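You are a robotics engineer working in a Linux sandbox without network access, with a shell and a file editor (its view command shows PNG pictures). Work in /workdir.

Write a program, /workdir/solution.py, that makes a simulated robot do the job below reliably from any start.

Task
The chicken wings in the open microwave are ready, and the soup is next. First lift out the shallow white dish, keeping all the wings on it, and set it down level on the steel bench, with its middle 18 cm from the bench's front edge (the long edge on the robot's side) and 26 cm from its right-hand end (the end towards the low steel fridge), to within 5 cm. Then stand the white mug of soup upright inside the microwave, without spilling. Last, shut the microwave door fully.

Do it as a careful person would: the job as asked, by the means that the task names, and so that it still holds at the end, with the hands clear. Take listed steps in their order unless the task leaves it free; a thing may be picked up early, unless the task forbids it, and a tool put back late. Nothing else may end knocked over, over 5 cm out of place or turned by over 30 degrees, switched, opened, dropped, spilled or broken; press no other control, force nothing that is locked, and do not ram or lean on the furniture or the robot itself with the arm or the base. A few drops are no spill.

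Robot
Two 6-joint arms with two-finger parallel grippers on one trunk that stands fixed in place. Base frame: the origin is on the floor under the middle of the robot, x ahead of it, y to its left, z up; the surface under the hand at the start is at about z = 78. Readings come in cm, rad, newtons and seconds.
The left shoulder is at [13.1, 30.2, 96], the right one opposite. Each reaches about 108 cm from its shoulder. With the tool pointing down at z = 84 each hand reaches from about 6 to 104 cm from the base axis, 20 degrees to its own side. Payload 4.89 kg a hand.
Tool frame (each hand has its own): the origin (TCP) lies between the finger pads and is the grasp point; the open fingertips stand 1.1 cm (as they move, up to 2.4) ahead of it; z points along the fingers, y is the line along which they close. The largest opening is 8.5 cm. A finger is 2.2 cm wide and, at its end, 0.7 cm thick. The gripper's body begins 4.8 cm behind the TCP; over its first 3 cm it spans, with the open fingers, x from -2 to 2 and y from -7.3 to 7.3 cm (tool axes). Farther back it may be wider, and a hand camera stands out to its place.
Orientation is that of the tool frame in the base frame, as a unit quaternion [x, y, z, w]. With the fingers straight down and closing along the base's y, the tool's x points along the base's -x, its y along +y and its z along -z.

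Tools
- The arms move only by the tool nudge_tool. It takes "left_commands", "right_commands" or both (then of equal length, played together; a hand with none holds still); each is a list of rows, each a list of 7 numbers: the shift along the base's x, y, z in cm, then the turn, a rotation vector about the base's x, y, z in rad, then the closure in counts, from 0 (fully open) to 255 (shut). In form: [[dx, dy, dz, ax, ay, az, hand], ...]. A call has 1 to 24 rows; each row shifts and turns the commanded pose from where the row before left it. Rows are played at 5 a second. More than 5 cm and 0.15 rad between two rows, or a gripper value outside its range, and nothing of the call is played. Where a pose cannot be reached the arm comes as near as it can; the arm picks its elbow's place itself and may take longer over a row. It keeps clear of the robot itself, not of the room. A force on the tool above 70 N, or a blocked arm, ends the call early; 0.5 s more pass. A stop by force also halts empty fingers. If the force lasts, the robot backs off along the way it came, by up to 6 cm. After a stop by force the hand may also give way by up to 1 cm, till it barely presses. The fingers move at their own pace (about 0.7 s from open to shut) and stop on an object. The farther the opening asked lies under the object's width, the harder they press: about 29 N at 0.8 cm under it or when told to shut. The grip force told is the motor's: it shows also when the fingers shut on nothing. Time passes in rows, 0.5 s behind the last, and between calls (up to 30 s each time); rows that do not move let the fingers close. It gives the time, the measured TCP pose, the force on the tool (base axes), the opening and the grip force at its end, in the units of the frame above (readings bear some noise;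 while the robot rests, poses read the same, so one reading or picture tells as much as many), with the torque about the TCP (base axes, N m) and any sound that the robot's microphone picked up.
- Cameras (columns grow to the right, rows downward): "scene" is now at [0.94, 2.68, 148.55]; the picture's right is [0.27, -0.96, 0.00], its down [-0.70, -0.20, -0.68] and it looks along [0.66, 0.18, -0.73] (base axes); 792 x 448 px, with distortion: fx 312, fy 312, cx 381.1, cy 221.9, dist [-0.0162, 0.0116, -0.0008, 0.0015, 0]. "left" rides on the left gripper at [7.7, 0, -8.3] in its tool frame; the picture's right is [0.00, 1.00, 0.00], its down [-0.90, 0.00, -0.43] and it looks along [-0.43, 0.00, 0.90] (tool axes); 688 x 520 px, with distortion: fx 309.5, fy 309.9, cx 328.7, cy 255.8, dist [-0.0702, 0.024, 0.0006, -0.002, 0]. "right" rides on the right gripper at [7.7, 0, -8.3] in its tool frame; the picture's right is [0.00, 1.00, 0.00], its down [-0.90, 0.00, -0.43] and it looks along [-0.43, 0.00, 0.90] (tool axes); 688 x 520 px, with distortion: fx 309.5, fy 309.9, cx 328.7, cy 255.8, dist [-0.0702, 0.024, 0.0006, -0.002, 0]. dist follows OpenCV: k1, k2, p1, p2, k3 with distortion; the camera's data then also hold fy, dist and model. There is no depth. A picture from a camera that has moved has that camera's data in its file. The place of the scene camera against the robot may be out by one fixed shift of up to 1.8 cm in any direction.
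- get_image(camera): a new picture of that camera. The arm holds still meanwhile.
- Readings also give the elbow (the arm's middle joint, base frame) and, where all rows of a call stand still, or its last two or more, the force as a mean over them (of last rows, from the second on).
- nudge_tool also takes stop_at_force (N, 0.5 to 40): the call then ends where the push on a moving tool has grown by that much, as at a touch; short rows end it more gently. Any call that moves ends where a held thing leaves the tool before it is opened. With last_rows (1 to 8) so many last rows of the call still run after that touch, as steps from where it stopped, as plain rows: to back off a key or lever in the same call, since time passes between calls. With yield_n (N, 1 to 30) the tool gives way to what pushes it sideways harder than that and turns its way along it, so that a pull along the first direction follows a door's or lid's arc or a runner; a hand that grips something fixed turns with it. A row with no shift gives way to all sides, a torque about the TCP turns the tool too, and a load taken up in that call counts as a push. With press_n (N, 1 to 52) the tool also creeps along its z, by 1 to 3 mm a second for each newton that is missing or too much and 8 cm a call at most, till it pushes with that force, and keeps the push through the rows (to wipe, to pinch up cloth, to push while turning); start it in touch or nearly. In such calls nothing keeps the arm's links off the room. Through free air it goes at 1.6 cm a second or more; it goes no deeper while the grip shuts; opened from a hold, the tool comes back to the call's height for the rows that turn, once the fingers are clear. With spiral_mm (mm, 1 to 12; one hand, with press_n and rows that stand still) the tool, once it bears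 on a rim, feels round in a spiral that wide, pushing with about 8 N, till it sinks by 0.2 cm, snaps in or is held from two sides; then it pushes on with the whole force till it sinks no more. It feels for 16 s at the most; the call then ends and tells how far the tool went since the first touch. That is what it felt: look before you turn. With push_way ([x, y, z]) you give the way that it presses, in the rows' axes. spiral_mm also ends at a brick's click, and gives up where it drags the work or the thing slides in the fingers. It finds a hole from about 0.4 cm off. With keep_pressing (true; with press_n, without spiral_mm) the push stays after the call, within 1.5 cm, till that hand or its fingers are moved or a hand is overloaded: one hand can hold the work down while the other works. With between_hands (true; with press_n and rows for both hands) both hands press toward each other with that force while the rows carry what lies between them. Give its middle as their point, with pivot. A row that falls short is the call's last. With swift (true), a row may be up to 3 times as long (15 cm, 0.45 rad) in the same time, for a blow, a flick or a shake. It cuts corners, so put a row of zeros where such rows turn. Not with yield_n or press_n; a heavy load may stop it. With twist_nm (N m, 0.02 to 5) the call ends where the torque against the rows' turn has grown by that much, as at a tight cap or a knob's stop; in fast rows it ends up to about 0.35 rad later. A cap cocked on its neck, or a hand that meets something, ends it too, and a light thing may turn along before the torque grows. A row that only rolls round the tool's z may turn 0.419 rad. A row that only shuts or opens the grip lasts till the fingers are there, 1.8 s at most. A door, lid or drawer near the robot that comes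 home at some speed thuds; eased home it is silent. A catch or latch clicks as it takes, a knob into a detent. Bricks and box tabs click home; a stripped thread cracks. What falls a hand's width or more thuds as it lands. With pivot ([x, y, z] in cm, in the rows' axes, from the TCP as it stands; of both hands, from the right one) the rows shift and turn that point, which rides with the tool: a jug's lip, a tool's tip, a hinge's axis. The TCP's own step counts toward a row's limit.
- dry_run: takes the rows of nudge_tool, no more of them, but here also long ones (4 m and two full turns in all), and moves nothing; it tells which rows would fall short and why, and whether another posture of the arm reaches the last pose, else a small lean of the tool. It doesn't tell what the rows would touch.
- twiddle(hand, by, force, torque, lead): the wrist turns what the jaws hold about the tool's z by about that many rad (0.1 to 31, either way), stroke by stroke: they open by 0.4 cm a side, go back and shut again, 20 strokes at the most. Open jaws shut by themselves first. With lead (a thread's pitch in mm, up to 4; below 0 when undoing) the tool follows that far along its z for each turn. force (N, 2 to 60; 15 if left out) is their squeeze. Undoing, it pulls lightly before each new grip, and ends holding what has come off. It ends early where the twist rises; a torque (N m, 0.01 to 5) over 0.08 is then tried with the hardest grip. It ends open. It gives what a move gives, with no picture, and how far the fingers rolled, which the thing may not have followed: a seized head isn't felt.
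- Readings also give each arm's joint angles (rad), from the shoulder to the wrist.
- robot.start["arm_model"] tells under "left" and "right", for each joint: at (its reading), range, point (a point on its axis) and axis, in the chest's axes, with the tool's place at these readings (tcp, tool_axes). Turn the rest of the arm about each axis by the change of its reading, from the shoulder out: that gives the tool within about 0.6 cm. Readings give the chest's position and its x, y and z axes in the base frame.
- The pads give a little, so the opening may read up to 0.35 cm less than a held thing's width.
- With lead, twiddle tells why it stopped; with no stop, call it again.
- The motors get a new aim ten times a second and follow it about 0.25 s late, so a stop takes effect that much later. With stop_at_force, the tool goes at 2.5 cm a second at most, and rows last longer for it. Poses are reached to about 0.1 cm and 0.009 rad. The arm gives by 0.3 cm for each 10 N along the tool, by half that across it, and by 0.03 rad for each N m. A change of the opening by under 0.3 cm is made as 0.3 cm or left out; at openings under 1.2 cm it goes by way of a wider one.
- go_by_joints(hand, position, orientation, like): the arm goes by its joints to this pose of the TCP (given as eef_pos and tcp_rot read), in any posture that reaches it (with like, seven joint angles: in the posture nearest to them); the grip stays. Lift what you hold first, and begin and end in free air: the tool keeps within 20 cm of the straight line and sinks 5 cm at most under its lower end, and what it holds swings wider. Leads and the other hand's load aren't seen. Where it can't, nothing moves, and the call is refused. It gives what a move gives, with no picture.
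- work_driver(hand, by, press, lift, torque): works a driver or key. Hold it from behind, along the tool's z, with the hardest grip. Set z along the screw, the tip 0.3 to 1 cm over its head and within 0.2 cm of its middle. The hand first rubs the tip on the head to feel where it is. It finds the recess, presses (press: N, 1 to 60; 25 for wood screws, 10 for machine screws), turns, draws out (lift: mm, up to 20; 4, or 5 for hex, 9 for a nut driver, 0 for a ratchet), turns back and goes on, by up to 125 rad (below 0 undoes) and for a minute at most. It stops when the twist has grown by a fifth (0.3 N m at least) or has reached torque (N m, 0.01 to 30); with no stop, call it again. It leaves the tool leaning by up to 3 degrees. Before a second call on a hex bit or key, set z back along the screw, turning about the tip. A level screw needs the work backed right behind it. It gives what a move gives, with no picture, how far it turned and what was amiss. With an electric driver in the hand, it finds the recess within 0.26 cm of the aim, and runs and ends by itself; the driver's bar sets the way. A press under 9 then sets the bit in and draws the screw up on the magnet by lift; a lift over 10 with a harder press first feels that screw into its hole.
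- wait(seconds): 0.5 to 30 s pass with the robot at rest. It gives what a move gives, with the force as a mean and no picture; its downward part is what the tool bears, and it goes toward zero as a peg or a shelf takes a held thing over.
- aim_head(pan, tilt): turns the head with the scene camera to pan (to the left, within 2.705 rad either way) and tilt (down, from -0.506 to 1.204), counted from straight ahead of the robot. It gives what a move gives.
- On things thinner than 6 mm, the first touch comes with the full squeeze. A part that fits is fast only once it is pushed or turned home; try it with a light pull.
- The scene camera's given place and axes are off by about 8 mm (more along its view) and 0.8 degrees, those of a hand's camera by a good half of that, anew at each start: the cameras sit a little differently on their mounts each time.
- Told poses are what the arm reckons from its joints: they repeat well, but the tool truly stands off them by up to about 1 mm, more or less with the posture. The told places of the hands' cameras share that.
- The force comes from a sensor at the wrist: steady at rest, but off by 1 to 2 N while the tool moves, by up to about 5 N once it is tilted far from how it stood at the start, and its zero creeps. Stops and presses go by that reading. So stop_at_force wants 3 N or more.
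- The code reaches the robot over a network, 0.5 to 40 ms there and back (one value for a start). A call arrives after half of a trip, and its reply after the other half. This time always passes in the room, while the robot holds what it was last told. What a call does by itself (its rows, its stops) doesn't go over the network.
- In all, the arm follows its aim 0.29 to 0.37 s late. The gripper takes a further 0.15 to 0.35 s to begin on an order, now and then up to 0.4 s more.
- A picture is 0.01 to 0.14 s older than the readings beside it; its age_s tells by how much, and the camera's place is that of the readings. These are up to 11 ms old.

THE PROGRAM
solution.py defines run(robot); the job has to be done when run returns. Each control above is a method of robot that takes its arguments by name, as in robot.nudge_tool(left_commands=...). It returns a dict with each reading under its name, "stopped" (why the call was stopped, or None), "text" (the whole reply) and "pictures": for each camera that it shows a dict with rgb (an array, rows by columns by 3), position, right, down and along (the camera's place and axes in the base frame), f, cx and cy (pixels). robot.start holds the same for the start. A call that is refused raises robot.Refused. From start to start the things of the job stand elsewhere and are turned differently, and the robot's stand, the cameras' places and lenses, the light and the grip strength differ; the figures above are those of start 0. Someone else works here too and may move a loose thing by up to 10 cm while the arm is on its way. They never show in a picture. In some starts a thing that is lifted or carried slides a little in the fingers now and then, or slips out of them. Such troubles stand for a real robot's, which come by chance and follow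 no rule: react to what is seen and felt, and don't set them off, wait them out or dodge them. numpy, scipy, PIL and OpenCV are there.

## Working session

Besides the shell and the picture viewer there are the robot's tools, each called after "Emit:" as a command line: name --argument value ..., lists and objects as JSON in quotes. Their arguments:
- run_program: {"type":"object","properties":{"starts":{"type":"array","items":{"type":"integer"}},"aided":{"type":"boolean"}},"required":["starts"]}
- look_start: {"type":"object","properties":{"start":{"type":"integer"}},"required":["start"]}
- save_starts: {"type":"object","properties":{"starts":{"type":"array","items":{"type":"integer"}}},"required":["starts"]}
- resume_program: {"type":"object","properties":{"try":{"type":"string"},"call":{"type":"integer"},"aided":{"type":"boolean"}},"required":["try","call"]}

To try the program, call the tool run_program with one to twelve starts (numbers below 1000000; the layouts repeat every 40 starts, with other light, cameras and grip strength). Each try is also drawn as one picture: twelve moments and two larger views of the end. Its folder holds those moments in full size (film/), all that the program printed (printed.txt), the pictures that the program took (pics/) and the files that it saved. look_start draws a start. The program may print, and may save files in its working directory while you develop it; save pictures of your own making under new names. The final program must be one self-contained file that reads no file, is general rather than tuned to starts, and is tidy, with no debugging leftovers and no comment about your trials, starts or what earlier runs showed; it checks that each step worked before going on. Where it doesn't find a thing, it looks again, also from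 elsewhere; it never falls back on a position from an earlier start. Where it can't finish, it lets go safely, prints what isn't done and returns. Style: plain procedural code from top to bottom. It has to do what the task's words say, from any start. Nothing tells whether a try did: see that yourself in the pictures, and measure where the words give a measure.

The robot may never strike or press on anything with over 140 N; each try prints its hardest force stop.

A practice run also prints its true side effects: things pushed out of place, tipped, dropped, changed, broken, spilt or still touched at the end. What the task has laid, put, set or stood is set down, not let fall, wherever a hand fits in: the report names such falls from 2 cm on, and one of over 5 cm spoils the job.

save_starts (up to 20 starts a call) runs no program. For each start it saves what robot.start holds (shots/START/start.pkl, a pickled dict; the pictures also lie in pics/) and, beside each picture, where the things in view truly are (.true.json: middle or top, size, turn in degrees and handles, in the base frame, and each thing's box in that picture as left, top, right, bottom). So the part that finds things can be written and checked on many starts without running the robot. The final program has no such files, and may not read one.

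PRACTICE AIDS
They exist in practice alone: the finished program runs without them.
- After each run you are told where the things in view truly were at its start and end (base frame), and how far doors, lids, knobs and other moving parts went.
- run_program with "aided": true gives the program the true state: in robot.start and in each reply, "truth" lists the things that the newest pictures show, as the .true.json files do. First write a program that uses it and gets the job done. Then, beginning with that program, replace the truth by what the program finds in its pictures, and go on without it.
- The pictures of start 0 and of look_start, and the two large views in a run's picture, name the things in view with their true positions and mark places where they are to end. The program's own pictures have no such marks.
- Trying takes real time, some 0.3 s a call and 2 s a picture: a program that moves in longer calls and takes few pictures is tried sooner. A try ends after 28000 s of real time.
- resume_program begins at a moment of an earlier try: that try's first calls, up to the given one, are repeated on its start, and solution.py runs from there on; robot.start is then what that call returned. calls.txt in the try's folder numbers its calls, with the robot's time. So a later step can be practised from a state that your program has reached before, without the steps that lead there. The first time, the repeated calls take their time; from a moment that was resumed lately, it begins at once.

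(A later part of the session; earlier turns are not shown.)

View /workdir/runs/049_start248/film.png

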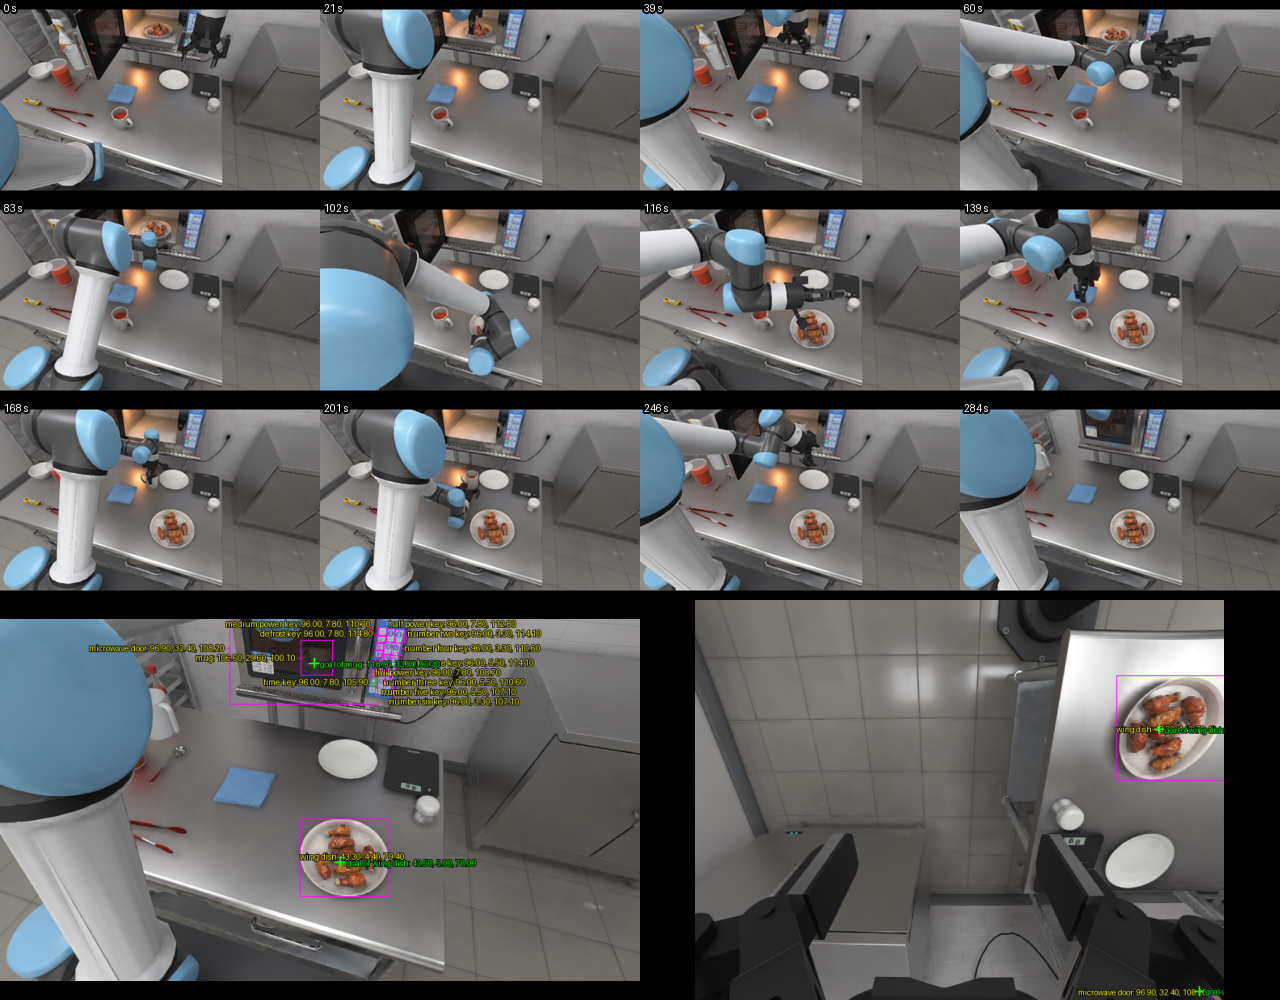

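```bash
cd /workdir && cat dev/final.sh && bash dev/final.sh && md5sum solution.py && wc -l solution.py && sed -n 1,420p solution.py
```

```text
#!/bin/bash
cd /workdir; { cat dev/p1_head.py; echo; echo; cat dev/p2[a-e]_*.py; echo; echo; cat dev/p3_steps.py; } | grep -v DBG | python3 -c "
import sys,re
s=re.sub(r'\n{4,}','\n\n\n',sys.stdin.read()).rstrip()+'\n'; open('solution.py','w').write(s)"; python3 -m py_compile solution.py && echo built final; awk 'length>100{print FILENAME": "FNR": "length}' solution.py; python3 -m pyflakes solution.py 2>&1 | head
built final
python3.13: No module named pyflakes
914c66a64a0add1e982b35fe59e161e5  solution.py
884 solution.py
"""Wings out of the microwave and onto the bench, soup in, door shut.

Lengths are in cm, angles in degrees. The left arm does the work. Its tool is aimed by
(azimuth, pitch, roll): pitch 0 is level and 90 straight down; at roll 0 the hand camera is
under the fingers, at 90 on their left and at -90 on their right.
"""
from types import SimpleNamespace

import cv2
import numpy as np
from scipy.ndimage import map_coordinates
from scipy.optimize import least_squares
from scipy.spatial.transform import Rotation

UP = np.array([0.0, 0.0, 1.0])
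BENCH_Z = 78.0
GOAL_FROM_FRONT, GOAL_FROM_END = 18.0, 26.0
OPEN = 8.5
CARRY_PITCH = -4.0  # the dish leans back a little, so that its weight seats it in the fingers

# Sizes of the things. The microwave's frame stands at the middle of the front edge of its
# floor, with x into the cavity, y to the left and z up.
DISH_RADIUS, DISH_HEIGHT, DISH_WALL_SLOPE = 11.2, 2.7, 62.0
MUG_RADIUS, MUG_HEIGHT = 3.9, 9.5
CAVITY_Y = (-18.4, 17.9)
PANEL_X, PANEL_Y, PANEL_Z = -2.6, (-32.5, -24.6), (-0.5, 26.5)
HINGE, DOOR_FACE, DOOR_WIDTH, DOOR_Z = (-1.6, 20.05), -1.5, 43.0, (-4.9, 30.3)


class Unfinished(Exception):
    """A step failed for good."""


# ------------------------------------------------------------------ geometry

def heading(azimuth):
    return np.array([np.cos(np.radians(azimuth)), np.sin(np.radians(azimuth)), 0.0])


def bearing(vector):
    return np.degrees(np.arctan2(vector[1], vector[0]))


def wrap(angle):
    return (angle + 180) % 360 - 180


def at_height(point, z):
    return np.array([point[0], point[1], z])


def apart(a, b):
    return np.hypot(a[0] - b[0], a[1] - b[1])


def from_frame(frame, points):
    """Base coordinates of points given in a frame (x, y, z, yaw)."""
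    return points @ np.array([heading(frame[3]), heading(frame[3] + 90), UP]) + frame[:3]


def into_frame(frame, points):
    return from_frame([0, 0, 0, -frame[3]], points - frame[:3])


def tool_turn(aim):
    return Rotation.from_euler("ZYZ", [aim[0], 90 + aim[1], aim[2]], degrees=True)


def pointing(aim):
    return tool_turn(aim).apply(UP)


def finger_reach(opening):
    """How far the fingertips stand ahead of the TCP: they swing on links 5.7 cm long."""
    return np.sqrt(5.7 ** 2 - (opening / 2 - 0.55) ** 2) - 3.27


# ------------------------------------------------------------------ moving

def tcp(rig):
    return np.array(rig.now["left_eef_pos"])


def attitude(rig):
    return Rotation.from_quat(rig.now["left_tcp_rot"])


def lift_force(rig):
    return -rig.now["left_ft_force"][2]


def slipped(rig):
    """The last move ended because the thing in the hand left the fingers."""
    return "left the tool" in str(rig.now["stopped"])


def play(rig, path, **guard):
    """Run through (place, aim, opening) poses, one a row. Returns why it stopped, or None."""
    place, turn, rows = tcp(rig), attitude(rig), []
    for next_place, aim, opening in path:
        next_turn = tool_turn(aim)
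        change = [*(next_place - place), *(next_turn * turn.inv()).as_rotvec()]
        rows.append([*map(float, change), round(255 * (1 - opening / OPEN))])
        place, turn = next_place, next_turn
    rig.now = rig.robot.nudge_tool(left_commands=rows, **guard)
    rig.clicked |= "click" in str(rig.now.get("heard"))
    _, rig.aim, rig.opening = path[-1]
    if slipped(rig):
        rig.taken_at = None
    if rig.now["stopped"]:
        rig.aim = min((aim for _, aim, _ in path),
                      key=lambda aim: (tool_turn(aim) * attitude(rig).inv()).magnitude())
    return rig.now["stopped"]


def glide(rig, place, aim=None, opening=None, step=4.0, bend=0.0):
    """Go to a pose with a soft start and stop, by about step cm a row at most, on a line whose
    middle is shifted by bend. True if it got there."""
    start, start_aim = tcp(rig), np.array(rig.aim, float)
    swing = np.zeros(3) if aim is None else np.array(aim) - start_aim
    opening = rig.opening if opening is None else opening
    rows = 1.5 * max(np.linalg.norm(place - start) / step,
                     (np.linalg.norm(swing[:2]) + abs(swing[2])) / min(8.0, 4 * step), 1.0)
    legs = int(np.ceil(rows / 24))
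    share = np.linspace(0, 1, int(np.ceil(rows / legs)) + 1)[1:]
    for leg in range(legs):
        path = [(start + s * (place - start + 4 * (1 - s) * bend), start_aim + s * swing, opening)
                for s in (leg + share ** 2 * (3 - 2 * share)) / legs]
        if play(rig, path):
            return False
    return np.linalg.norm(tcp(rig) - place) < 1.0


def move(rig, *pose, **manner):
    """A glide that has to succeed. Only a slip may cut it short: the caller sees to that."""
    if not glide(rig, *pose, **manner) and not slipped(rig):
        raise Unfinished(rig.now["stopped"] or "a pose is out of the arm's reach")


def feel(rig, place, force, step=0.3):
    """Creep along a line to a place. True if something was touched on the way."""
    start = tcp(rig)
    count = max(1, int(np.ceil(np.linalg.norm(place - start) / step)))
    path = [(start + (place - start) * (k + 1) / count, rig.aim, rig.opening)
            for k in range(count)]
    return any(play(rig, path[k:k + 24], stop_at_force=force) for k in range(0, count, 24))


def set_fingers(rig, opening):
    """Open or shut the fingers where they are, and return the width they come to."""
    rig.opening = opening
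    row = [0, 0, 0, 0, 0, 0, round(255 * (1 - opening / OPEN))]
    rig.now = rig.robot.nudge_tool(left_commands=[row] * 4)
    return rig.now["left_gripper_width"]


def arm_plane(rig, wrist):
    """Azimuth of the upright plane in which the arm folds, 13.4 cm to the left of its wrist."""
    aside = np.arcsin(min(1.0, 13.4 / apart(wrist, rig.shoulder)))
    return bearing(wrist - rig.shoulder) + np.degrees(aside)


def flip_wrist(rig, oven):
    """Change between the two postures of the wrist, in the free air to the right of the door.
    In the flipped one its joints lie above a level tool instead of hanging under it."""
    wrist = from_frame(oven, [-50, -22, 22])
    side = np.sign(rig.now["left_joint angles"][5])
    before, after = [(arm_plane(rig, wrist) - 90, 25 * s, 0) for s in (side, -side)]
    move(rig, wrist + 24.2 * pointing(before), before)
    joints = list(rig.now["left_joint angles"])
    joints[5] *= -1
    rig.now = rig.robot.go_by_joints(hand="left", like=joints,
                                     position=(wrist + 24.2 * pointing(after)).tolist(),
                                     orientation=tool_turn(after).as_quat().tolist())
    if rig.now["stopped"] or rig.now["left_joint angles"][5] * side > 0:
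        raise Unfinished("the wrist did not flip")
    rig.aim = after


def park_right_arm(rig):
    shift = np.array([42.0, -45.0, 125.0]) - rig.now["right_eef_pos"]
    count = int(np.linalg.norm(shift) / 4) + 1
    row = [*(shift / count).tolist(), 0, 0, 0, 0]
    rig.now = rig.robot.nudge_tool(right_commands=[row] * count)
    if rig.now["stopped"]:
        raise Unfinished("the right arm could not get out of the way")


# ------------------------------------------------------------------ seeing

def look(rig):
    """A picture from the left hand's camera, with the camera's place put right."""
    view = SimpleNamespace(**rig.robot.get_image(camera="left")["pictures"]["left"])
    view.position = view.position + attitude(rig).apply(rig.mount)
    view.axes = np.array([view.right, view.down, view.along])
    colour = cv2.GaussianBlur(np.float32(view.rgb), (0, 0), 0.8) / 255 + 0.03
    view.light = colour.mean(axis=2)
    cast = np.median(colour / view.light[..., None], axis=(0, 1))
    view.red, view.green, view.blue = np.moveaxis(colour / cast, 2, 0)
    return view


def project(view, points):
    x, y, z = np.moveaxis((points - view.position) @ view.axes.T, -1, 0)
    x, y = x / np.maximum(z, 0.1), y / np.maximum(z, 0.1)
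    k1, k2, p1, p2, k3 = view.dist
    r2 = x * x + y * y
    radial = 1 + r2 * (k1 + r2 * (k2 + r2 * k3))
    x, y = (x * radial + 2 * p1 * x * y + p2 * (r2 + 2 * x * x),
            y * radial + 2 * p2 * x * y + p1 * (r2 + 2 * y * y))
    return np.stack([view.f * x + view.cx, view.fy * y + view.cy], axis=-1)


def sight_lines(view, pixels):
    lens = np.array([[view.f, 0, view.cx], [0, view.fy, view.cy], [0, 0, 1]])
    flat = cv2.undistortPoints(np.float64(pixels).reshape(-1, 1, 2), lens, np.float64(view.dist))
    return cv2.convertPointsToHomogeneous(flat)[:, 0] @ view.axes


def sample(image, pixels):
    """The image between its pixels; NaN outside it."""
    return map_coordinates(image, [pixels[..., 1], pixels[..., 0]], order=1, cval=np.nan)


def strokes(*corners, spacing=0.5):
    """A line through the corners as short strokes: an array of (start, end) pairs."""
    runs = [np.linspace(a, b, 2 + int(np.linalg.norm(np.subtract(b, a)) / spacing))
            for a, b in zip(corners, corners[1:])]
    return np.concatenate([np.stack([run[:-1], run[1:]], axis=1) for run in runs])


def ring(radius, height):
    points = np.array([radius * heading(azimuth) + height * UP for azimuth in range(0, 361, 4)])
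    return np.stack([points[:-1], points[1:]], axis=1)


def in_picture(view, outline):
    """The middles of an outline's strokes in the picture, and the normals to their left."""
    start, end = np.moveaxis(project(view, outline), -2, 0)
    normal = (end - start)[..., ::-1] * [1, -1]
    return (start + end) / 2, normal / (np.linalg.norm(normal, axis=-1, keepdims=True) + 1e-9)


def step_across(image, middle, normal):
    """By how much the image is higher on the normal's side."""
    return np.nan_to_num(sample(image, middle + normal) - sample(image, middle - normal))


def fit_outline(view, parts, place, guess, reaches, signed=True):
    """Move outlines till they lie on edges. Parts are (outline, image) pairs, the image being
    higher to the outline's left; place(values, points) puts them in the room. Returns the
    values and the share of the strokes that met an edge."""
    outline = np.concatenate([part for part, _ in parts])

    def misses(values):
        middle = in_picture(view, place(values, outline.reshape(-1, 3)).reshape(-1, 2, 3))[0]
        return np.sum((middle - edge) * normal, axis=1)[clear]

    for reach in reaches:
        offsets = np.arange(-reach, reach + 0.1, 0.2)[:, None, None]
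        middle, normal = in_picture(view, place(guess, outline.reshape(-1, 3)).reshape(-1, 2, 3))
        cuts = np.cumsum([len(part) for part, _ in parts])[:-1]
        steps = np.hstack([step_across(image, m + offsets * n, n) for (_, image), m, n
                           in zip(parts, np.split(middle, cuts), np.split(normal, cuts))])
        steps = steps if signed else abs(steps)
        best = steps.argmax(axis=0)
        edge = middle + offsets[best, 0] * normal
        clear = (steps.max(axis=0) > 0.012) & (best > 0) & (best < len(offsets) - 1)
        if clear.mean() < 0.2:
            return guess, 0.0
        guess = least_squares(misses, guess, loss="cauchy", f_scale=reach / 4).x
    return guess, np.sum(abs(misses(guess)) < 1) / len(outline)


def find_mount_error(rig, view):
    """How far the camera sits off its nominal place, in the tool's axes, or None. It follows
    from where the dark tips of the open fingers show against the wall."""
    edges = np.array([[(0.93, 4.36, 1.03), (0.93, 4.9, 1.03)],
                      [(-0.8, 4.26, 1.1), (0.8, 4.26, 1.1)],
                      [(-1.1, 4.26, -2.2), (-1.1, 4.26, 0.7)]])
    finger = np.concatenate([strokes(*edge, spacing=0.08) for edge in edges])
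    fingers = np.concatenate([finger, finger[:, ::-1] * [1, -1, 1]])
    error, share = fit_outline(
        view, [(fingers, view.light)],
        lambda error, points: tcp(rig) + attitude(rig).apply(points - error),
        np.zeros(3), (30, 15, 7, 3, 2))
    return error if share > 0.55 else None


def find_panel(view):
    """The middle of the microwave's keypad, a blue patch round a green key, or None."""
    blue = np.uint8(view.blue > 1.45 * view.red)
    green = view.green > 1.25 * np.maximum(view.red, view.blue)
    blue = cv2.morphologyEx(blue | green, cv2.MORPH_CLOSE, np.ones((5, 5)))
    patches = cv2.findContours(blue, cv2.RETR_EXTERNAL, cv2.CHAIN_APPROX_NONE)[0]
    for patch in sorted(patches, key=cv2.contourArea, reverse=True)[:5]:
        inside = cv2.drawContours(np.zeros_like(blue), [patch], 0, 1, cv2.FILLED) > 0
        if inside.sum() > 1000 and 0.01 < green[inside].mean() < 0.1:
            lines = sight_lines(view, patch)
            lines /= np.linalg.norm(lines[:, :2], axis=1, keepdims=True)
            distance = np.ptp(PANEL_Z) / np.ptp(lines[:, 2])
            return view.position + distance * (lines.min(axis=0) + lines.max(axis=0)) / 2
    return None


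def find_oven(view):
    """The microwave's frame, from the outlines of its keypad and its lit cavity, or None."""
    panel = find_panel(view)
    if panel is None:
        return None
    (right, left), (low, high) = PANEL_Y, PANEL_Z
    keypad = np.concatenate([strokes((PANEL_X, *a), (PANEL_X, *b), spacing=0.3) for a, b in (
        [(left - 1, low), (right + 1, low)], [(right, low + 1), (right, high - 1)],
        [(right + 1, high), (left - 1, high)], [(left, high - 1), (left, low + 1)])])
    right, left = CAVITY_Y
    parts = [(keypad, view.blue - view.red),
             (strokes((0, left, 22), (0, left, 0), spacing=0.3), view.green),
             (strokes((0, left, 0), (0, right, 0), (0, right, 20)), 2 * view.red - 1.5 * view.blue)]
    middle = [PANEL_X, np.mean(PANEL_Y), np.mean(PANEL_Z)]
    guesses = [np.array([*(panel - from_frame([0, 0, 0, yaw], middle)), yaw, 0])
               for yaw in range(-12, 13, 3)]

    def place(values, points):
        """The fifth value takes up the camera's error in roll."""
        return from_frame(values, Rotation.from_euler("x", values[4], degrees=True).apply(points))

    oven, share = max((fit_outline(view, parts, place, guess, (9, 5, 3, 2)) for guess in guesses),
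                      key=lambda fit: fit[1])
    return oven[:4] if share > 0.6 else None


def door_frame(oven, angle):
    return np.array([*from_frame(oven, [*HINGE, 0]), oven[3] - angle])


def find_door_angle(view, oven):
    """How far the door stands open, from the outline of its black inside, or None."""
    (low, high), end = DOOR_Z, -DOOR_WIDTH
    face = strokes((0, -8, low), (0, end, low), (0, end, high), (0, -8, high))
    angles = np.arange(25.0, 110.0, 0.5)
    middle, normal = in_picture(view, np.array([from_frame(door_frame(oven, angle), face)
                                                for angle in angles]))
    votes = np.tanh(step_across(np.log(view.light), middle, 5 * normal)).mean(axis=1)
    return angles[votes.argmax()] if votes.max() > 0.45 else None


def find_bench(view):
    """A frame at the bench's front right corner, or None. The flat top shows brighter than the
    floor beside it and than its rounded front, which is 1 cm deep."""
    front = strokes((1, 40, 0), (1, 1, 0), spacing=2)
    end = strokes((2, 0, 0), (25, 0, 0), spacing=1)
    below = at_height(view.position, BENCH_Z)
    corners = level_grid(below + [0, -30, 0], 24, 0.6).reshape(-1, 1, 1, 3)
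    best, guess = 0.4, None
    for yaw in np.arange(-12.0, 13.0, 1.5):
        votes = 1
        for edge in (front, end):
            middle, normal = in_picture(view, corners + from_frame([0, 0, 0, yaw], edge))
            steps = step_across(view.light, middle, 3 * normal)
            votes = votes * np.maximum(np.tanh(steps / 0.1).mean(axis=1), 0)
        if votes.max() > best:
            best, guess = votes.max(), [*corners[votes.argmax(), 0, 0, :2], yaw]
    if guess is None:
        return None
    (x, y, yaw), share = fit_outline(
        view, [(front, view.light), (end, view.light)],
        lambda values, points: from_frame([*values[:2], BENCH_Z, values[2]], points),
        guess, (5, 3))
    return np.array([x, y, BENCH_Z, yaw]) if share > 0.6 else None


def level_grid(middle, half, cell):
    """Points that cover a level square."""
    steps = np.arange(-half, half + cell / 2, cell)
    return middle + np.stack(np.meshgrid(steps, steps, [0], indexing="ij"), axis=-1)[:, :, 0]


def food_at(view, points):
    """Where the red-brown of the sauce or the soup shows."""
    return sample(view.red / view.green, project(view, points)) > 1.5


def food_patches(view, near, span, least, most):
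    """The middles of the patches of food with an area between two limits, nearest first."""
    grid = level_grid(near, span, 0.3)
    food = cv2.morphologyEx(np.uint8(food_at(view, grid)), cv2.MORPH_OPEN, np.ones((3, 3)))
    count, labels = cv2.connectedComponents(cv2.dilate(food, np.ones((9, 9))))
    patches = [grid[(labels == k) & (food > 0)] for k in range(1, count)]
    return sorted((patch.mean(axis=0) for patch in patches if least < len(patch) * 0.09 < most),
                  key=lambda middle: apart(middle, near))


def find_rim(view, image, rim, near, span, least, signed=True):
    """The foot of a round thing that stands within span of a place, from its rim, or None.
    The rim has two edges and the camera errs, so the fit is begun at several heights."""
    def votes(feet):
        steps = step_across(image, *in_picture(view, feet[..., None, None, :] + rim))
        return np.tanh((steps if signed else abs(steps)) / 0.04).mean(axis=-1)

    grids = [level_grid(near + rise * UP, span, 0.2).reshape(-1, 3)
             for rise in np.linspace(-0.6, 0.6, 7)]
    fits = [fit_outline(view, [(rim, image)], np.add, grid[votes(grid).argmax()], (4, 3, 2), signed)
            for grid in grids]
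    foot, share = max(fits, key=lambda fit: votes(fit[0]) * fit[1])
    return foot if share > least and abs(foot[2] - near[2]) < 1.5 else None


def find_dish_rim(view, near, span, lamp_lit):
    """Under the microwave's lamp the rim is brighter than all round it; elsewhere the steel
    may outshine it."""
    rim = ring(DISH_RADIUS, DISH_HEIGHT - 0.25)
    return find_rim(view, view.blue, rim, near, span, 0.36 if lamp_lit else 0.5, signed=lamp_lit)


def find_mug_rim(view, near):
    """The inner edge of the rim shows best, against the dark inside."""
    return find_rim(view, -view.green, ring(MUG_RADIUS - 0.34, MUG_HEIGHT), near, 4, 0.7)


def find_dish(view, near, lamp_lit):
```

```bash
cd /workdir && sed -n 420,884p solution.py
```

```text
def find_dish(view, near, lamp_lit):
    for wings in food_patches(view, near + DISH_HEIGHT * UP, 25, 60, 400):
        dish = find_dish_rim(view, at_height(wings, near[2]), 4, lamp_lit)
        if dish is not None:
            return dish
    return None


def find_mug(view, near, span):
    for soup in food_patches(view, near + 6.5 * UP, span, 3, 60):
        mug = find_mug_rim(view, at_height(soup, near[2]))
        if mug is not None:
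            return mug
    return None


def find_gap(view, dish, wished):
    """The azimuth, near the wished one, along which a finger comes over the rim and meets the
    least of the wings."""
    azimuths = wished + np.arange(-30.0, 31.0)
    under_finger = level_grid(np.array([-8.0, 0, 2.3]), 2.4, 0.2).reshape(-1, 3)
    weight = np.exp(-(under_finger[:, 1] / 1.6) ** 2)
    met = [np.average(food_at(view, from_frame([*dish, azimuth], under_finger)), weights=weight)
           for azimuth in azimuths]
    return azimuths[np.argmin(met + 0.001 * abs(azimuths - wished))]


def find_handle(view, mug):
    """The azimuth at which both sides of the mug's handle show from above, or None."""
    bow = np.array([(4.8, 0, 8.1), (5.8, 0, 8.2), (6.8, 0, 7.5), (7.1, 0, 6.8)])
    sides = np.array([strokes(*(bow + [0, y, 0]), spacing=0.2) for y in (-0.6, 0.6)])
    middle, normal = in_picture(view, np.array([from_frame([*mug, azimuth], sides)
                                                for azimuth in range(360)]))
    across = abs(step_across(view.light, middle, normal))
    along = abs(step_across(view.light, middle, normal[..., ::-1] * [1, -1]))
    plain = np.tanh(np.maximum(across - 2 * along, 0) / 0.05).mean(axis=2)
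    votes = np.sqrt(plain.prod(axis=1))
    rivals = votes[abs(wrap(np.arange(360) - votes.argmax())) > 30]
    return votes.argmax() if votes.max() > max(0.15, 1.5 * rivals.max()) else None


def find_free_spot(view, oven):
    """A piece of bare steel before the microwave, as near as may be to its middle, or None."""
    smooth = [cv2.GaussianBlur(np.log(shade), (0, 0), 1.5) for shade in (view.red, view.blue)]
    sharp = np.max([abs(cv2.Laplacian(shade, -1, ksize=5)) for shade in smooth], axis=0)
    square = level_grid(np.zeros(3), 6, 0.25)
    disc = square[np.linalg.norm(square, axis=-1) < 6]
    wished = at_height(from_frame(oven, [-26.7, -10, 0]), BENCH_Z)
    for spot in sorted(level_grid(wished, 4, 2).reshape(-1, 3), key=lambda s: apart(s, wished)):
        if np.mean(sample(sharp, project(view, spot + disc)) < 1.1) > 0.99:
            return spot
    return None


# ------------------------------------------------------------------ looking

def look_for(rig, what, poses, finder):
    """Look from one pose after the other till the finder returns something."""
    for place, aim in poses:
        if not glide(rig, place, aim, OPEN) and rig.now["stopped"]:
            raise Unfinished(rig.now["stopped"])
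        found = finder(look(rig))
        if found is not None:
            return found
    raise Unfinished(f"could not see {what}")


def poses_at(frame, *poses):
    return [(from_frame(frame, place), (frame[3] + aim[0], *aim[1:])) for place, aim in poses]


def over_bench(oven):
    return poses_at(oven, ([-62, -19, 23], (0, 90, 0)), ([-57, -8, 28], (0, 90, 0)),
                    ([-60, -30, 28], (20, 85, 0)))


def into_cavity(oven):
    return poses_at(oven, ([-12, -6, 15], (12, 62, 90)), ([-14, -11, 17], (15, 55, 90)),
                    ([-11, -7, 18], (22, 66, 90)))


def before_oven(oven):
    """Where the flipped wrist passes on its way to and from the cavity."""
    return from_frame(oven, [-30, -14, 15]), (oven[3] + 10, 0, -90)


def survey(rig):
    """Returns the microwave's frame and the dish's place on the bench."""
    ahead = poses_at([*rig.shoulder, 0], ([48, -15, 19], (10, 12, 0)),
                     ([48, -5, 24], (20, 20, 0)), ([48, -30, 19], (-15, 12, 0)))
    oven = look_for(rig, "the microwave", ahead, find_oven)
    before = poses_at(oven, ([-42, -14, 19], (10, 12, 0)), ([-46, -18, 22], (12, 5, 0)),
                      ([-40, -10, 24], (0, 10, 0)))
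    rig.mount = look_for(rig, "the fingertips", before, lambda view: find_mount_error(rig, view))
    oven = look_for(rig, "the microwave", before, find_oven)
    bench = look_for(rig, "the bench's corner", over_bench(oven), find_bench)
    return oven, from_frame(bench, [GOAL_FROM_FRONT, GOAL_FROM_END, 0])


def look_at_dish_in_oven(rig, oven):
    """Returns the dish's foot and the azimuth along which a finger passes between the wings."""
    def finder(view):
        dish = find_dish(view, from_frame(oven, [10, 0, 0]), lamp_lit=True)
        return None if dish is None else (dish, find_gap(view, dish, oven[3] + 15))

    return look_for(rig, "the dish in the microwave", into_cavity(oven), finder)


def look_for_mug(rig, oven):
    middle = at_height(from_frame(oven, [-52, -3, 0]), BENCH_Z)
    return look_for(rig, "the mug", over_bench(oven), lambda view: find_mug(view, middle, 32))


def look_at_mug_from_above(rig, oven, mug):
    """Returns the mug's foot, the azimuth of its handle and an aim for a grasp beside it.
    From straight above, the handle stands out as a bar that points away from the mug's middle."""
    for swing in (-90, -60, -110, -75, -45, -90):
        guess = look_for_mug(rig, oven) if mug is None else at_height(mug, BENCH_Z)
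        aim = (arm_plane(rig, guess) + swing, 90, 0)
        move(rig, at_height(guess, BENCH_Z + 26) + 6 * heading(aim[0]), aim, OPEN)
        view = look(rig)
        mug = find_mug(view, at_height(guess, BENCH_Z), 16)
        handle = None if mug is None or apart(mug, guess) > 2.5 else find_handle(view, mug)
        if handle is None:
            continue
        plane = arm_plane(rig, mug)
        aim = (plane + np.clip(wrap(handle - plane), -160, 160), 90, 0)
        move(rig, mug + 16 * UP, aim)
        guess, mug = mug, find_mug(look(rig), mug, 16)
        if mug is not None and apart(mug, guess) < 1:
            return mug, handle, aim
    raise Unfinished("could not make out the mug and its handle")


# ------------------------------------------------------------------ the dish

def dish_is_at(rig, dish, lamp_lit):
    """A last look before the fingers go in: someone may have moved the dish meanwhile."""
    seen = find_dish_rim(look(rig), dish, 0.6, lamp_lit)
    return seen is not None and apart(seen, dish) < 1.5


def drag_dish_out(rig, oven, dish, gap, seen_twice):
    """Pinch the dish's wall and slide it till it overhangs the microwave's floor, with the gap
    between the wings towards the hand. Returns the floor's height as felt, or None."""
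    clear_of_door = np.clip(16 + 2 * into_frame(oven, dish)[1], 12, 28)
    aim = (oven[3] + clear_of_door, DISH_WALL_SLOPE, 90)
    pinch = 0.9 * UP - 10.05 * heading(aim[0]) - 2.4 * pointing(aim)
    move(rig, dish + pinch - 5 * pointing(aim), aim, 1.7)
    if not (seen_twice or dish_is_at(rig, dish, lamp_lit=True)):
        return None
    touched = feel(rig, dish + pinch + 1.5 * pointing(aim), 7)
    floor = tcp(rig)[2] - 2.85
    pinched = touched and abs(floor - dish[2]) < 1.2 and 0.15 < set_fingers(rig, 0) < 0.9
    if pinched:
        aim = (oven[3] + np.clip(clear_of_door + oven[3] + 15 - gap, 7, 37), *aim[1:])
        front = at_height(from_frame(oven, [5.2, -2.5, 0]), floor)
        move(rig, front - 10.9 * heading(aim[0]) + 3.05 * UP, aim, step=0.8)
    set_fingers(rig, 1.7)
    move(rig, tcp(rig) - 5 * pointing(aim))
    return floor if pinched else None


def clamp_dish(rig, dish, azimuth):
    """With the hand level, put one finger under the dish and one on its rim, and lift it."""
    aim = (azimuth, 0, -90)
    grasp = dish + DISH_HEIGHT / 2 * UP - 9.3 * heading(azimuth)
    outside = grasp + 0.2 * UP - 6 * heading(azimuth)
    move(rig, outside, aim, 4.4)
    if not feel(rig, grasp + 0.2 * UP, 7, 0.4):
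        move(rig, grasp)
        rig.empty = lift_force(rig)
        if abs(set_fingers(rig, DISH_HEIGHT - 0.45) - DISH_HEIGHT) < 0.25:
            lifted = glide(rig, grasp + 3 * UP, (azimuth, CARRY_PITCH, -90), step=0.6)
            sags = rig.now["left_gripper_width"] > DISH_HEIGHT + 0.2
            if lifted and not sags and lift_force(rig) - rig.empty > 4.5:
                rig.taken_at = grasp, aim
                return True
            move(rig, grasp, aim, step=0.6)
        set_fingers(rig, 4.4)
    move(rig, outside, step=1.0)
    return False


def carry_dish(rig, oven, goal):
    """Bring the dish over its place. False if it slipped out of the fingers on the way."""
    azimuth = bearing(goal - rig.shoulder) + 35.5
    over_goal = at_height(goal, tcp(rig)[2]) - 8.8 * heading(azimuth)
    glide(rig, over_goal, (azimuth, CARRY_PITCH, -90), step=4.3, bend=3.5 * heading(oven[3] + 110))
    if slipped(rig) or lift_force(rig) - rig.empty < 2:
        rig.taken_at = None
        return False
    if apart(tcp(rig), over_goal) > 4:
        raise Unfinished("the dish could not be brought over its place")
    return True


def shed_dish(rig):
    """Let the dish's near edge down on the lower finger. The dish would ride along on a fingertip
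    that is drawn straight out, so the hand swings aside and the finger's flank sheds the rim."""
    azimuth = rig.aim[0]
    corner = tcp(rig) + tool_turn(rig.aim).apply([1, DISH_HEIGHT / 2, finger_reach(DISH_HEIGHT)])
    rig.taken_at = None
    # For the lower fingertip's corner: way back and height; then swing, pitch and opening.
    stages = [(0, corner[2] - BENCH_Z, 0, 13, DISH_HEIGHT), (0, 1.6, 0, 18, 7),
              (0.3, 1.2, 0, 28, OPEN), (0.9, 0.7, 15, 46, OPEN), (3.2, 0.6, 60, 53, OPEN)]
    for first, last, count in zip(stages, stages[1:], (13, 5, 9, 20)):
        path = []
        for back, height, swing, pitch, opening in np.linspace(first, last, count)[1:]:
            aim = (azimuth + swing, pitch, -90)
            tip = at_height(corner, BENCH_Z + height) - back * heading(azimuth)
            to_tip = tool_turn(aim).apply([1, opening / 2, finger_reach(opening)])
            path.append((tip - to_tip, aim, opening))
        if play(rig, path):
            if slipped(rig):
                return
            raise Unfinished("the hand was stopped while it let the dish down")


def lay_dish_down(rig):
    """The gripper is too deep to reach the bench level, so the dish's far edge lands first."""
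    azimuth = rig.aim[0]
    move(rig, at_height(tcp(rig), BENCH_Z + 10.5), step=1.8)
    if not slipped(rig):
        move(rig, at_height(tcp(rig), BENCH_Z + 7), (azimuth, 13, -90), step=0.9)
    if not slipped(rig):
        feel(rig, at_height(tcp(rig), BENCH_Z + 5.3), 5, 0.25)
    if not slipped(rig):
        shed_dish(rig)
    move(rig, tcp(rig) - 2.5 * heading(azimuth), step=0.8)
    move(rig, at_height(tcp(rig), BENCH_Z + 22), (azimuth, 46, -90), OPEN)


def take_dish_out(rig, oven, goal):
    floor = dish = None
    for _ in range(10):
        before, (dish, gap) = dish, look_at_dish_in_oven(rig, oven)
        seen_twice = before is not None and apart(before, dish) < 0.7
        if floor is None or into_frame(oven, dish)[0] > 6.2:
            floor = drag_dish_out(rig, oven, dish, gap, seen_twice)
            if floor and rig.spot is None and apart(look_for_mug(rig, oven), goal) < 22:
                stage_mug(rig, oven)
            continue
        dish[2] = oven[2] = floor
        azimuth = np.clip(gap, oven[3] + 12, oven[3] + 22)
        flip_wrist(rig, oven)
        move(rig, *before_oven(oven))
        move(rig, dish + 14 * UP - 23 * heading(azimuth), (azimuth, 0, -90), OPEN)
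        still_there = seen_twice or dish_is_at(rig, dish, lamp_lit=False)
        if still_there and clamp_dish(rig, dish, azimuth) and carry_dish(rig, oven, goal):
            lay_dish_down(rig)
            flip_wrist(rig, oven)
            return
        move(rig, *before_oven(oven))
        flip_wrist(rig, oven)
    raise Unfinished("found no firm hold on the dish")


def settle_dish(rig, goal):
    """Look at the dish on the bench, and push it to its place if it stands off."""
    above = poses_at([*goal, 0], ([2, 0, 30], (0, 90, 0)), ([8, 8, 36], (0, 90, 0)))
    for _ in range(3):
        dish = look_for(rig, "the dish on the bench", above,
                        lambda view: find_dish(view, goal, lamp_lit=False))
        if apart(dish, goal) < 3:
            return
        way = bearing(goal - dish)
        start = dish - (DISH_RADIUS + 3) * heading(way) + 3.4 * UP
        move(rig, start + 12 * UP, (wrap(2 * way + 180) / 2, 90, 0), 0)
        if not feel(rig, start, 7, 0.5):
            feel(rig, goal - (DISH_RADIUS + 0.7) * heading(way) + 3.4 * UP, 12)
        move(rig, tcp(rig) - heading(way) + 12 * UP)
    raise Unfinished("the dish is not at its place")


# ------------------------------------------------------------------ the mug

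def mug_hangs(rig):
    """The fingers are on the mug and bear its weight."""
    return (abs(rig.now["left_gripper_width"] - 2 * MUG_RADIUS) < 0.5
            and lift_force(rig) - rig.empty > 2.5)


def mug_is_lost(rig):
    return slipped(rig) or rig.now["left_gripper_width"] < MUG_RADIUS


def draw_back(rig):
    """Take the open fingers off the mug along the tool's axis, and rise clear of it."""
    move(rig, tcp(rig) - 6.5 * pointing(rig.aim), step=1.5)
    move(rig, at_height(tcp(rig), BENCH_Z + 20))


def grasp_mug(rig, middle, aim):
    """Bring the open fingers round the mug, shut them and lift. True if the mug came along.
    The fingers have little room, so if one meets the mug they try a bit to either side."""
    for aside in (0, 0.4, -0.4):
        grasp = middle + aside * heading(aim[0] + 90)
        move(rig, grasp - 6.5 * pointing(aim), aim, OPEN)
        if feel(rig, grasp, 7, 0.5):
            continue
        rig.empty = lift_force(rig)
        if abs(set_fingers(rig, 0) - 2 * MUG_RADIUS) < 0.5:
            rig.taken_at = grasp, aim
            return carry_mug(rig, grasp + 2.2 * UP, step=0.8)
        set_fingers(rig, OPEN)
        break
    draw_back(rig)
    return False


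def carry_mug(rig, place, aim=None, step=2.2):
    """Carry the mug low over the bench. If it has slipped down, leave it there: False."""
    if glide(rig, place, aim, step=step) and mug_hangs(rig):
        return True
    stand_mug(rig, BENCH_Z)
    draw_back(rig)
    return False


def stand_mug(rig, floor):
    """Lower the mug till it stands on a surface of that height, and let go. A mug that has slid
    down in a level hand hangs aslant by its handle, so that hand sinks on till it stands free."""
    if not mug_is_lost(rig) and not feel(rig, at_height(tcp(rig), floor + 4.6), 7):
        raise Unfinished("felt nothing under the mug")
    set_fingers(rig, OPEN)
    rig.taken_at = None
    if rig.aim[1] < 45:
        feel(rig, at_height(tcp(rig), floor + 5.1), 7)


def stage_mug(rig, oven, mug=None):
    """Take the mug from above and stand it before the microwave, its handle to the left."""
    if rig.spot is None:
        poses = poses_at(oven, ([-38, -12, 16], (0, 80, 0)), ([-44, -18, 20], (10, 75, 0)))
        rig.spot = look_for(rig, "a free spot before the microwave", poses,
                            lambda view: find_free_spot(view, oven))
    for _ in range(8):
        mug, handle, aim = look_at_mug_from_above(rig, oven, mug)
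        if not grasp_mug(rig, mug + 6.5 * UP, aim):
            continue
        turned = (oven[3] + 94 - wrap(handle - aim[0]), 90, 0)
        start, end = into_frame(oven, np.array([tcp(rig), at_height(rig.spot, tcp(rig)[2])]))
        corner = np.array([max(start[0], -58), end[1], end[2]])
        legs = np.linspace(corner, end, 2 + int(abs(end[0] - corner[0]) / 12))
        if all(carry_mug(rig, from_frame(oven, leg), turned) for leg in legs):
            stand_mug(rig, BENCH_Z)
            draw_back(rig)
            return
        mug = tcp(rig)
    raise Unfinished("found no firm hold on the mug")


def lift_mug_in(rig, oven, inside):
    """Take the waiting mug from the side with one finger through its handle, raise it and stand
    it in the cavity. False if it has stayed on the bench."""
    aim = (oven[3] + 4, 3, -180)
    move(rig, rig.spot + 15 * UP - 7 * heading(aim[0]), (aim[0], 45, -180), OPEN)
    mug = find_mug(look(rig), rig.spot, 10)
    if mug is None or apart(mug, rig.spot) > 2:
        return False
    if not grasp_mug(rig, at_height(mug, BENCH_Z + 5.3) + 0.5 * heading(aim[0]), aim):
        return False
    aim = (oven[3] + 8, 3, -180)
    move(rig, at_height(tcp(rig), inside[2] + 8.6), aim, step=2.2)
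    if mug_is_lost(rig):
        rig.taken_at = None
        return False
    move(rig, inside + 8.3 * UP, step=2.6)
    stand_mug(rig, inside[2])
    move(rig, tcp(rig) - 16 * pointing(aim), step=1.6)
    move(rig, *before_oven(oven))
    return True


def put_mug_in(rig, oven):
    inside = from_frame(oven, [8.8, -6, 0])
    for attempt in range(8):
        if attempt or rig.spot is None:
            stage_mug(rig, oven)
        flip_wrist(rig, oven)
        stands_inside = lift_mug_in(rig, oven, inside)
        flip_wrist(rig, oven)
        if stands_inside:
            look_for(rig, "the mug upright in the microwave", into_cavity(oven),
                     lambda view: find_mug_rim(view, inside))
            return
    raise Unfinished("found no firm hold on the mug")


# ------------------------------------------------------------------ the door

def door_pose(oven, angle, clearance):
    """The pose with the shut fingertips just off the door's outer face, above its handle."""
    aim = (oven[3] - 0.55 * angle, 45, 0)
    tips = from_frame(door_frame(oven, angle), [DOOR_FACE - clearance, -35, 25.7])
    return tips - 2.4 * pointing(aim), aim, 0


def shut_door(rig, oven):
    poses = poses_at(oven, ([-46, -6, 20], (28, 28, 0)), ([-50, -12, 26], (20, 30, 0)))
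    angle = look_for(rig, "the door", poses, lambda view: find_door_angle(view, oven))
    place, aim, _ = door_pose(oven, angle, 6)
    move(rig, from_frame(oven, [-48, -8, 40]), (oven[3], 60, 0), 0)
    move(rig, place + 14 * UP, aim)
    move(rig, place)
    move(rig, *door_pose(oven, angle, 0.3), step=1.0)
    rig.clicked = False
    arc = [door_pose(oven, a, 0.3) for a in np.append(np.arange(angle, 6, -2.0), 6)]
    for k in range(0, len(arc), 24):
        if play(rig, arc[k:k + 24]):
            raise Unfinished("the door is blocked")
    shut = door_pose(oven, 0, 0)[0]
    for force in (20, 30):
        touched = feel(rig, shut + 2 * heading(oven[3]), force, 0.2)
        home = rig.clicked or (touched and (shut - tcp(rig)) @ heading(oven[3]) < 1.2)
        if home:
            break
    move(rig, tcp(rig) - 15 * heading(oven[3]))
    if not home:
        raise Unfinished("the door did not come home")


# ------------------------------------------------------------------ the job

def let_go(rig):
    """Put back whatever is held where it was taken, and draw the hand away."""
    if rig.taken_at is not None:
        place, aim = rig.taken_at
        height = max(tcp(rig)[2], place[2] + 2.2)
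        move(rig, at_height(tcp(rig), height), step=2)
        move(rig, at_height(place, height), aim, step=2)
        feel(rig, place, 7)
        set_fingers(rig, OPEN)
    glide(rig, tcp(rig) - 8 * pointing(rig.aim), step=1.0)


def run(robot):
    shoulder = np.add(robot.start["chest position"], robot.start["arm_model"]["left"]["point"][0])
    rig = SimpleNamespace(
        robot=robot, shoulder=shoulder,
        now=robot.start,                # the latest readings
        aim=(0, 90, 0), opening=OPEN,   # what the hand was last told
        mount=np.zeros(3),              # the hand camera's shift from its nominal place
        taken_at=None,                  # the pose at which the thing in the hand was taken
        empty=0.0,                      # the lifting force read with an empty hand
        spot=None,                      # where the mug waits before the microwave
        clicked=False)                  # whether a latch was heard
    to_do = ["set the dish on the bench", "stand the mug in the microwave", "shut the door"]
    try:
        park_right_arm(rig)
        oven, goal = survey(rig)
        take_dish_out(rig, oven, goal)
        settle_dish(rig, goal)
        to_do.pop(0)
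        put_mug_in(rig, oven)
        to_do.pop(0)
        shut_door(rig, oven)
        print("Done: the dish is on the bench, the mug is in the microwave, the door is shut.")
    except (Unfinished, robot.Refused) as trouble:
        print(f"Stopped: {trouble}. Not done: {', '.join(to_do)}.")
        try:
            let_go(rig)
        except (Unfinished, robot.Refused) as trouble:
            print(f"Could not let go properly: {trouble}.")
```

```bash
cd /workdir && cat dev/check.py; cp solution.py dev/solution_v4.py; ls runs | tail -5
```

```text
# for each run: the picture of the dish on the bench and of the mug in the microwave
import sys,glob,json,numpy as np
from PIL import Image,ImageDraw
T=[]
for r in sys.argv[1:]:
    js=sorted(glob.glob(r+'/pics/*_left.json')); D=[(j,json.load(open(j))) for j in js]
    cav=[j for j,d in D if 78<d['position'][0]<92 and d['along'][2]<-.5]
    bench=[j for j,d in D if 35<d['position'][0]<39 and 115<d['position'][2]<117.5]
    a=Image.open(bench[-1][:-4]+'png').crop((189,90,469,370)).resize((230,230)); b=Image.open(cav[-1][:-4]+'png').crop((270,50,550,330)).resize((230,230))
    t=Image.new('RGB',(230,460)); t.paste(a,(0,0)); t.paste(b,(0,230)); ImageDraw.Draw(t).text((3,3),r.split('start')[-1],fill=(255,0,0)); T.append(t)
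m=Image.new('RGB',(230*len(T),460))
for k,t in enumerate(T): m.paste(t,(230*k,0))
m.save('/tmp/m.png')
049_start114
049_start12
049_start236
049_start243
049_start248
```

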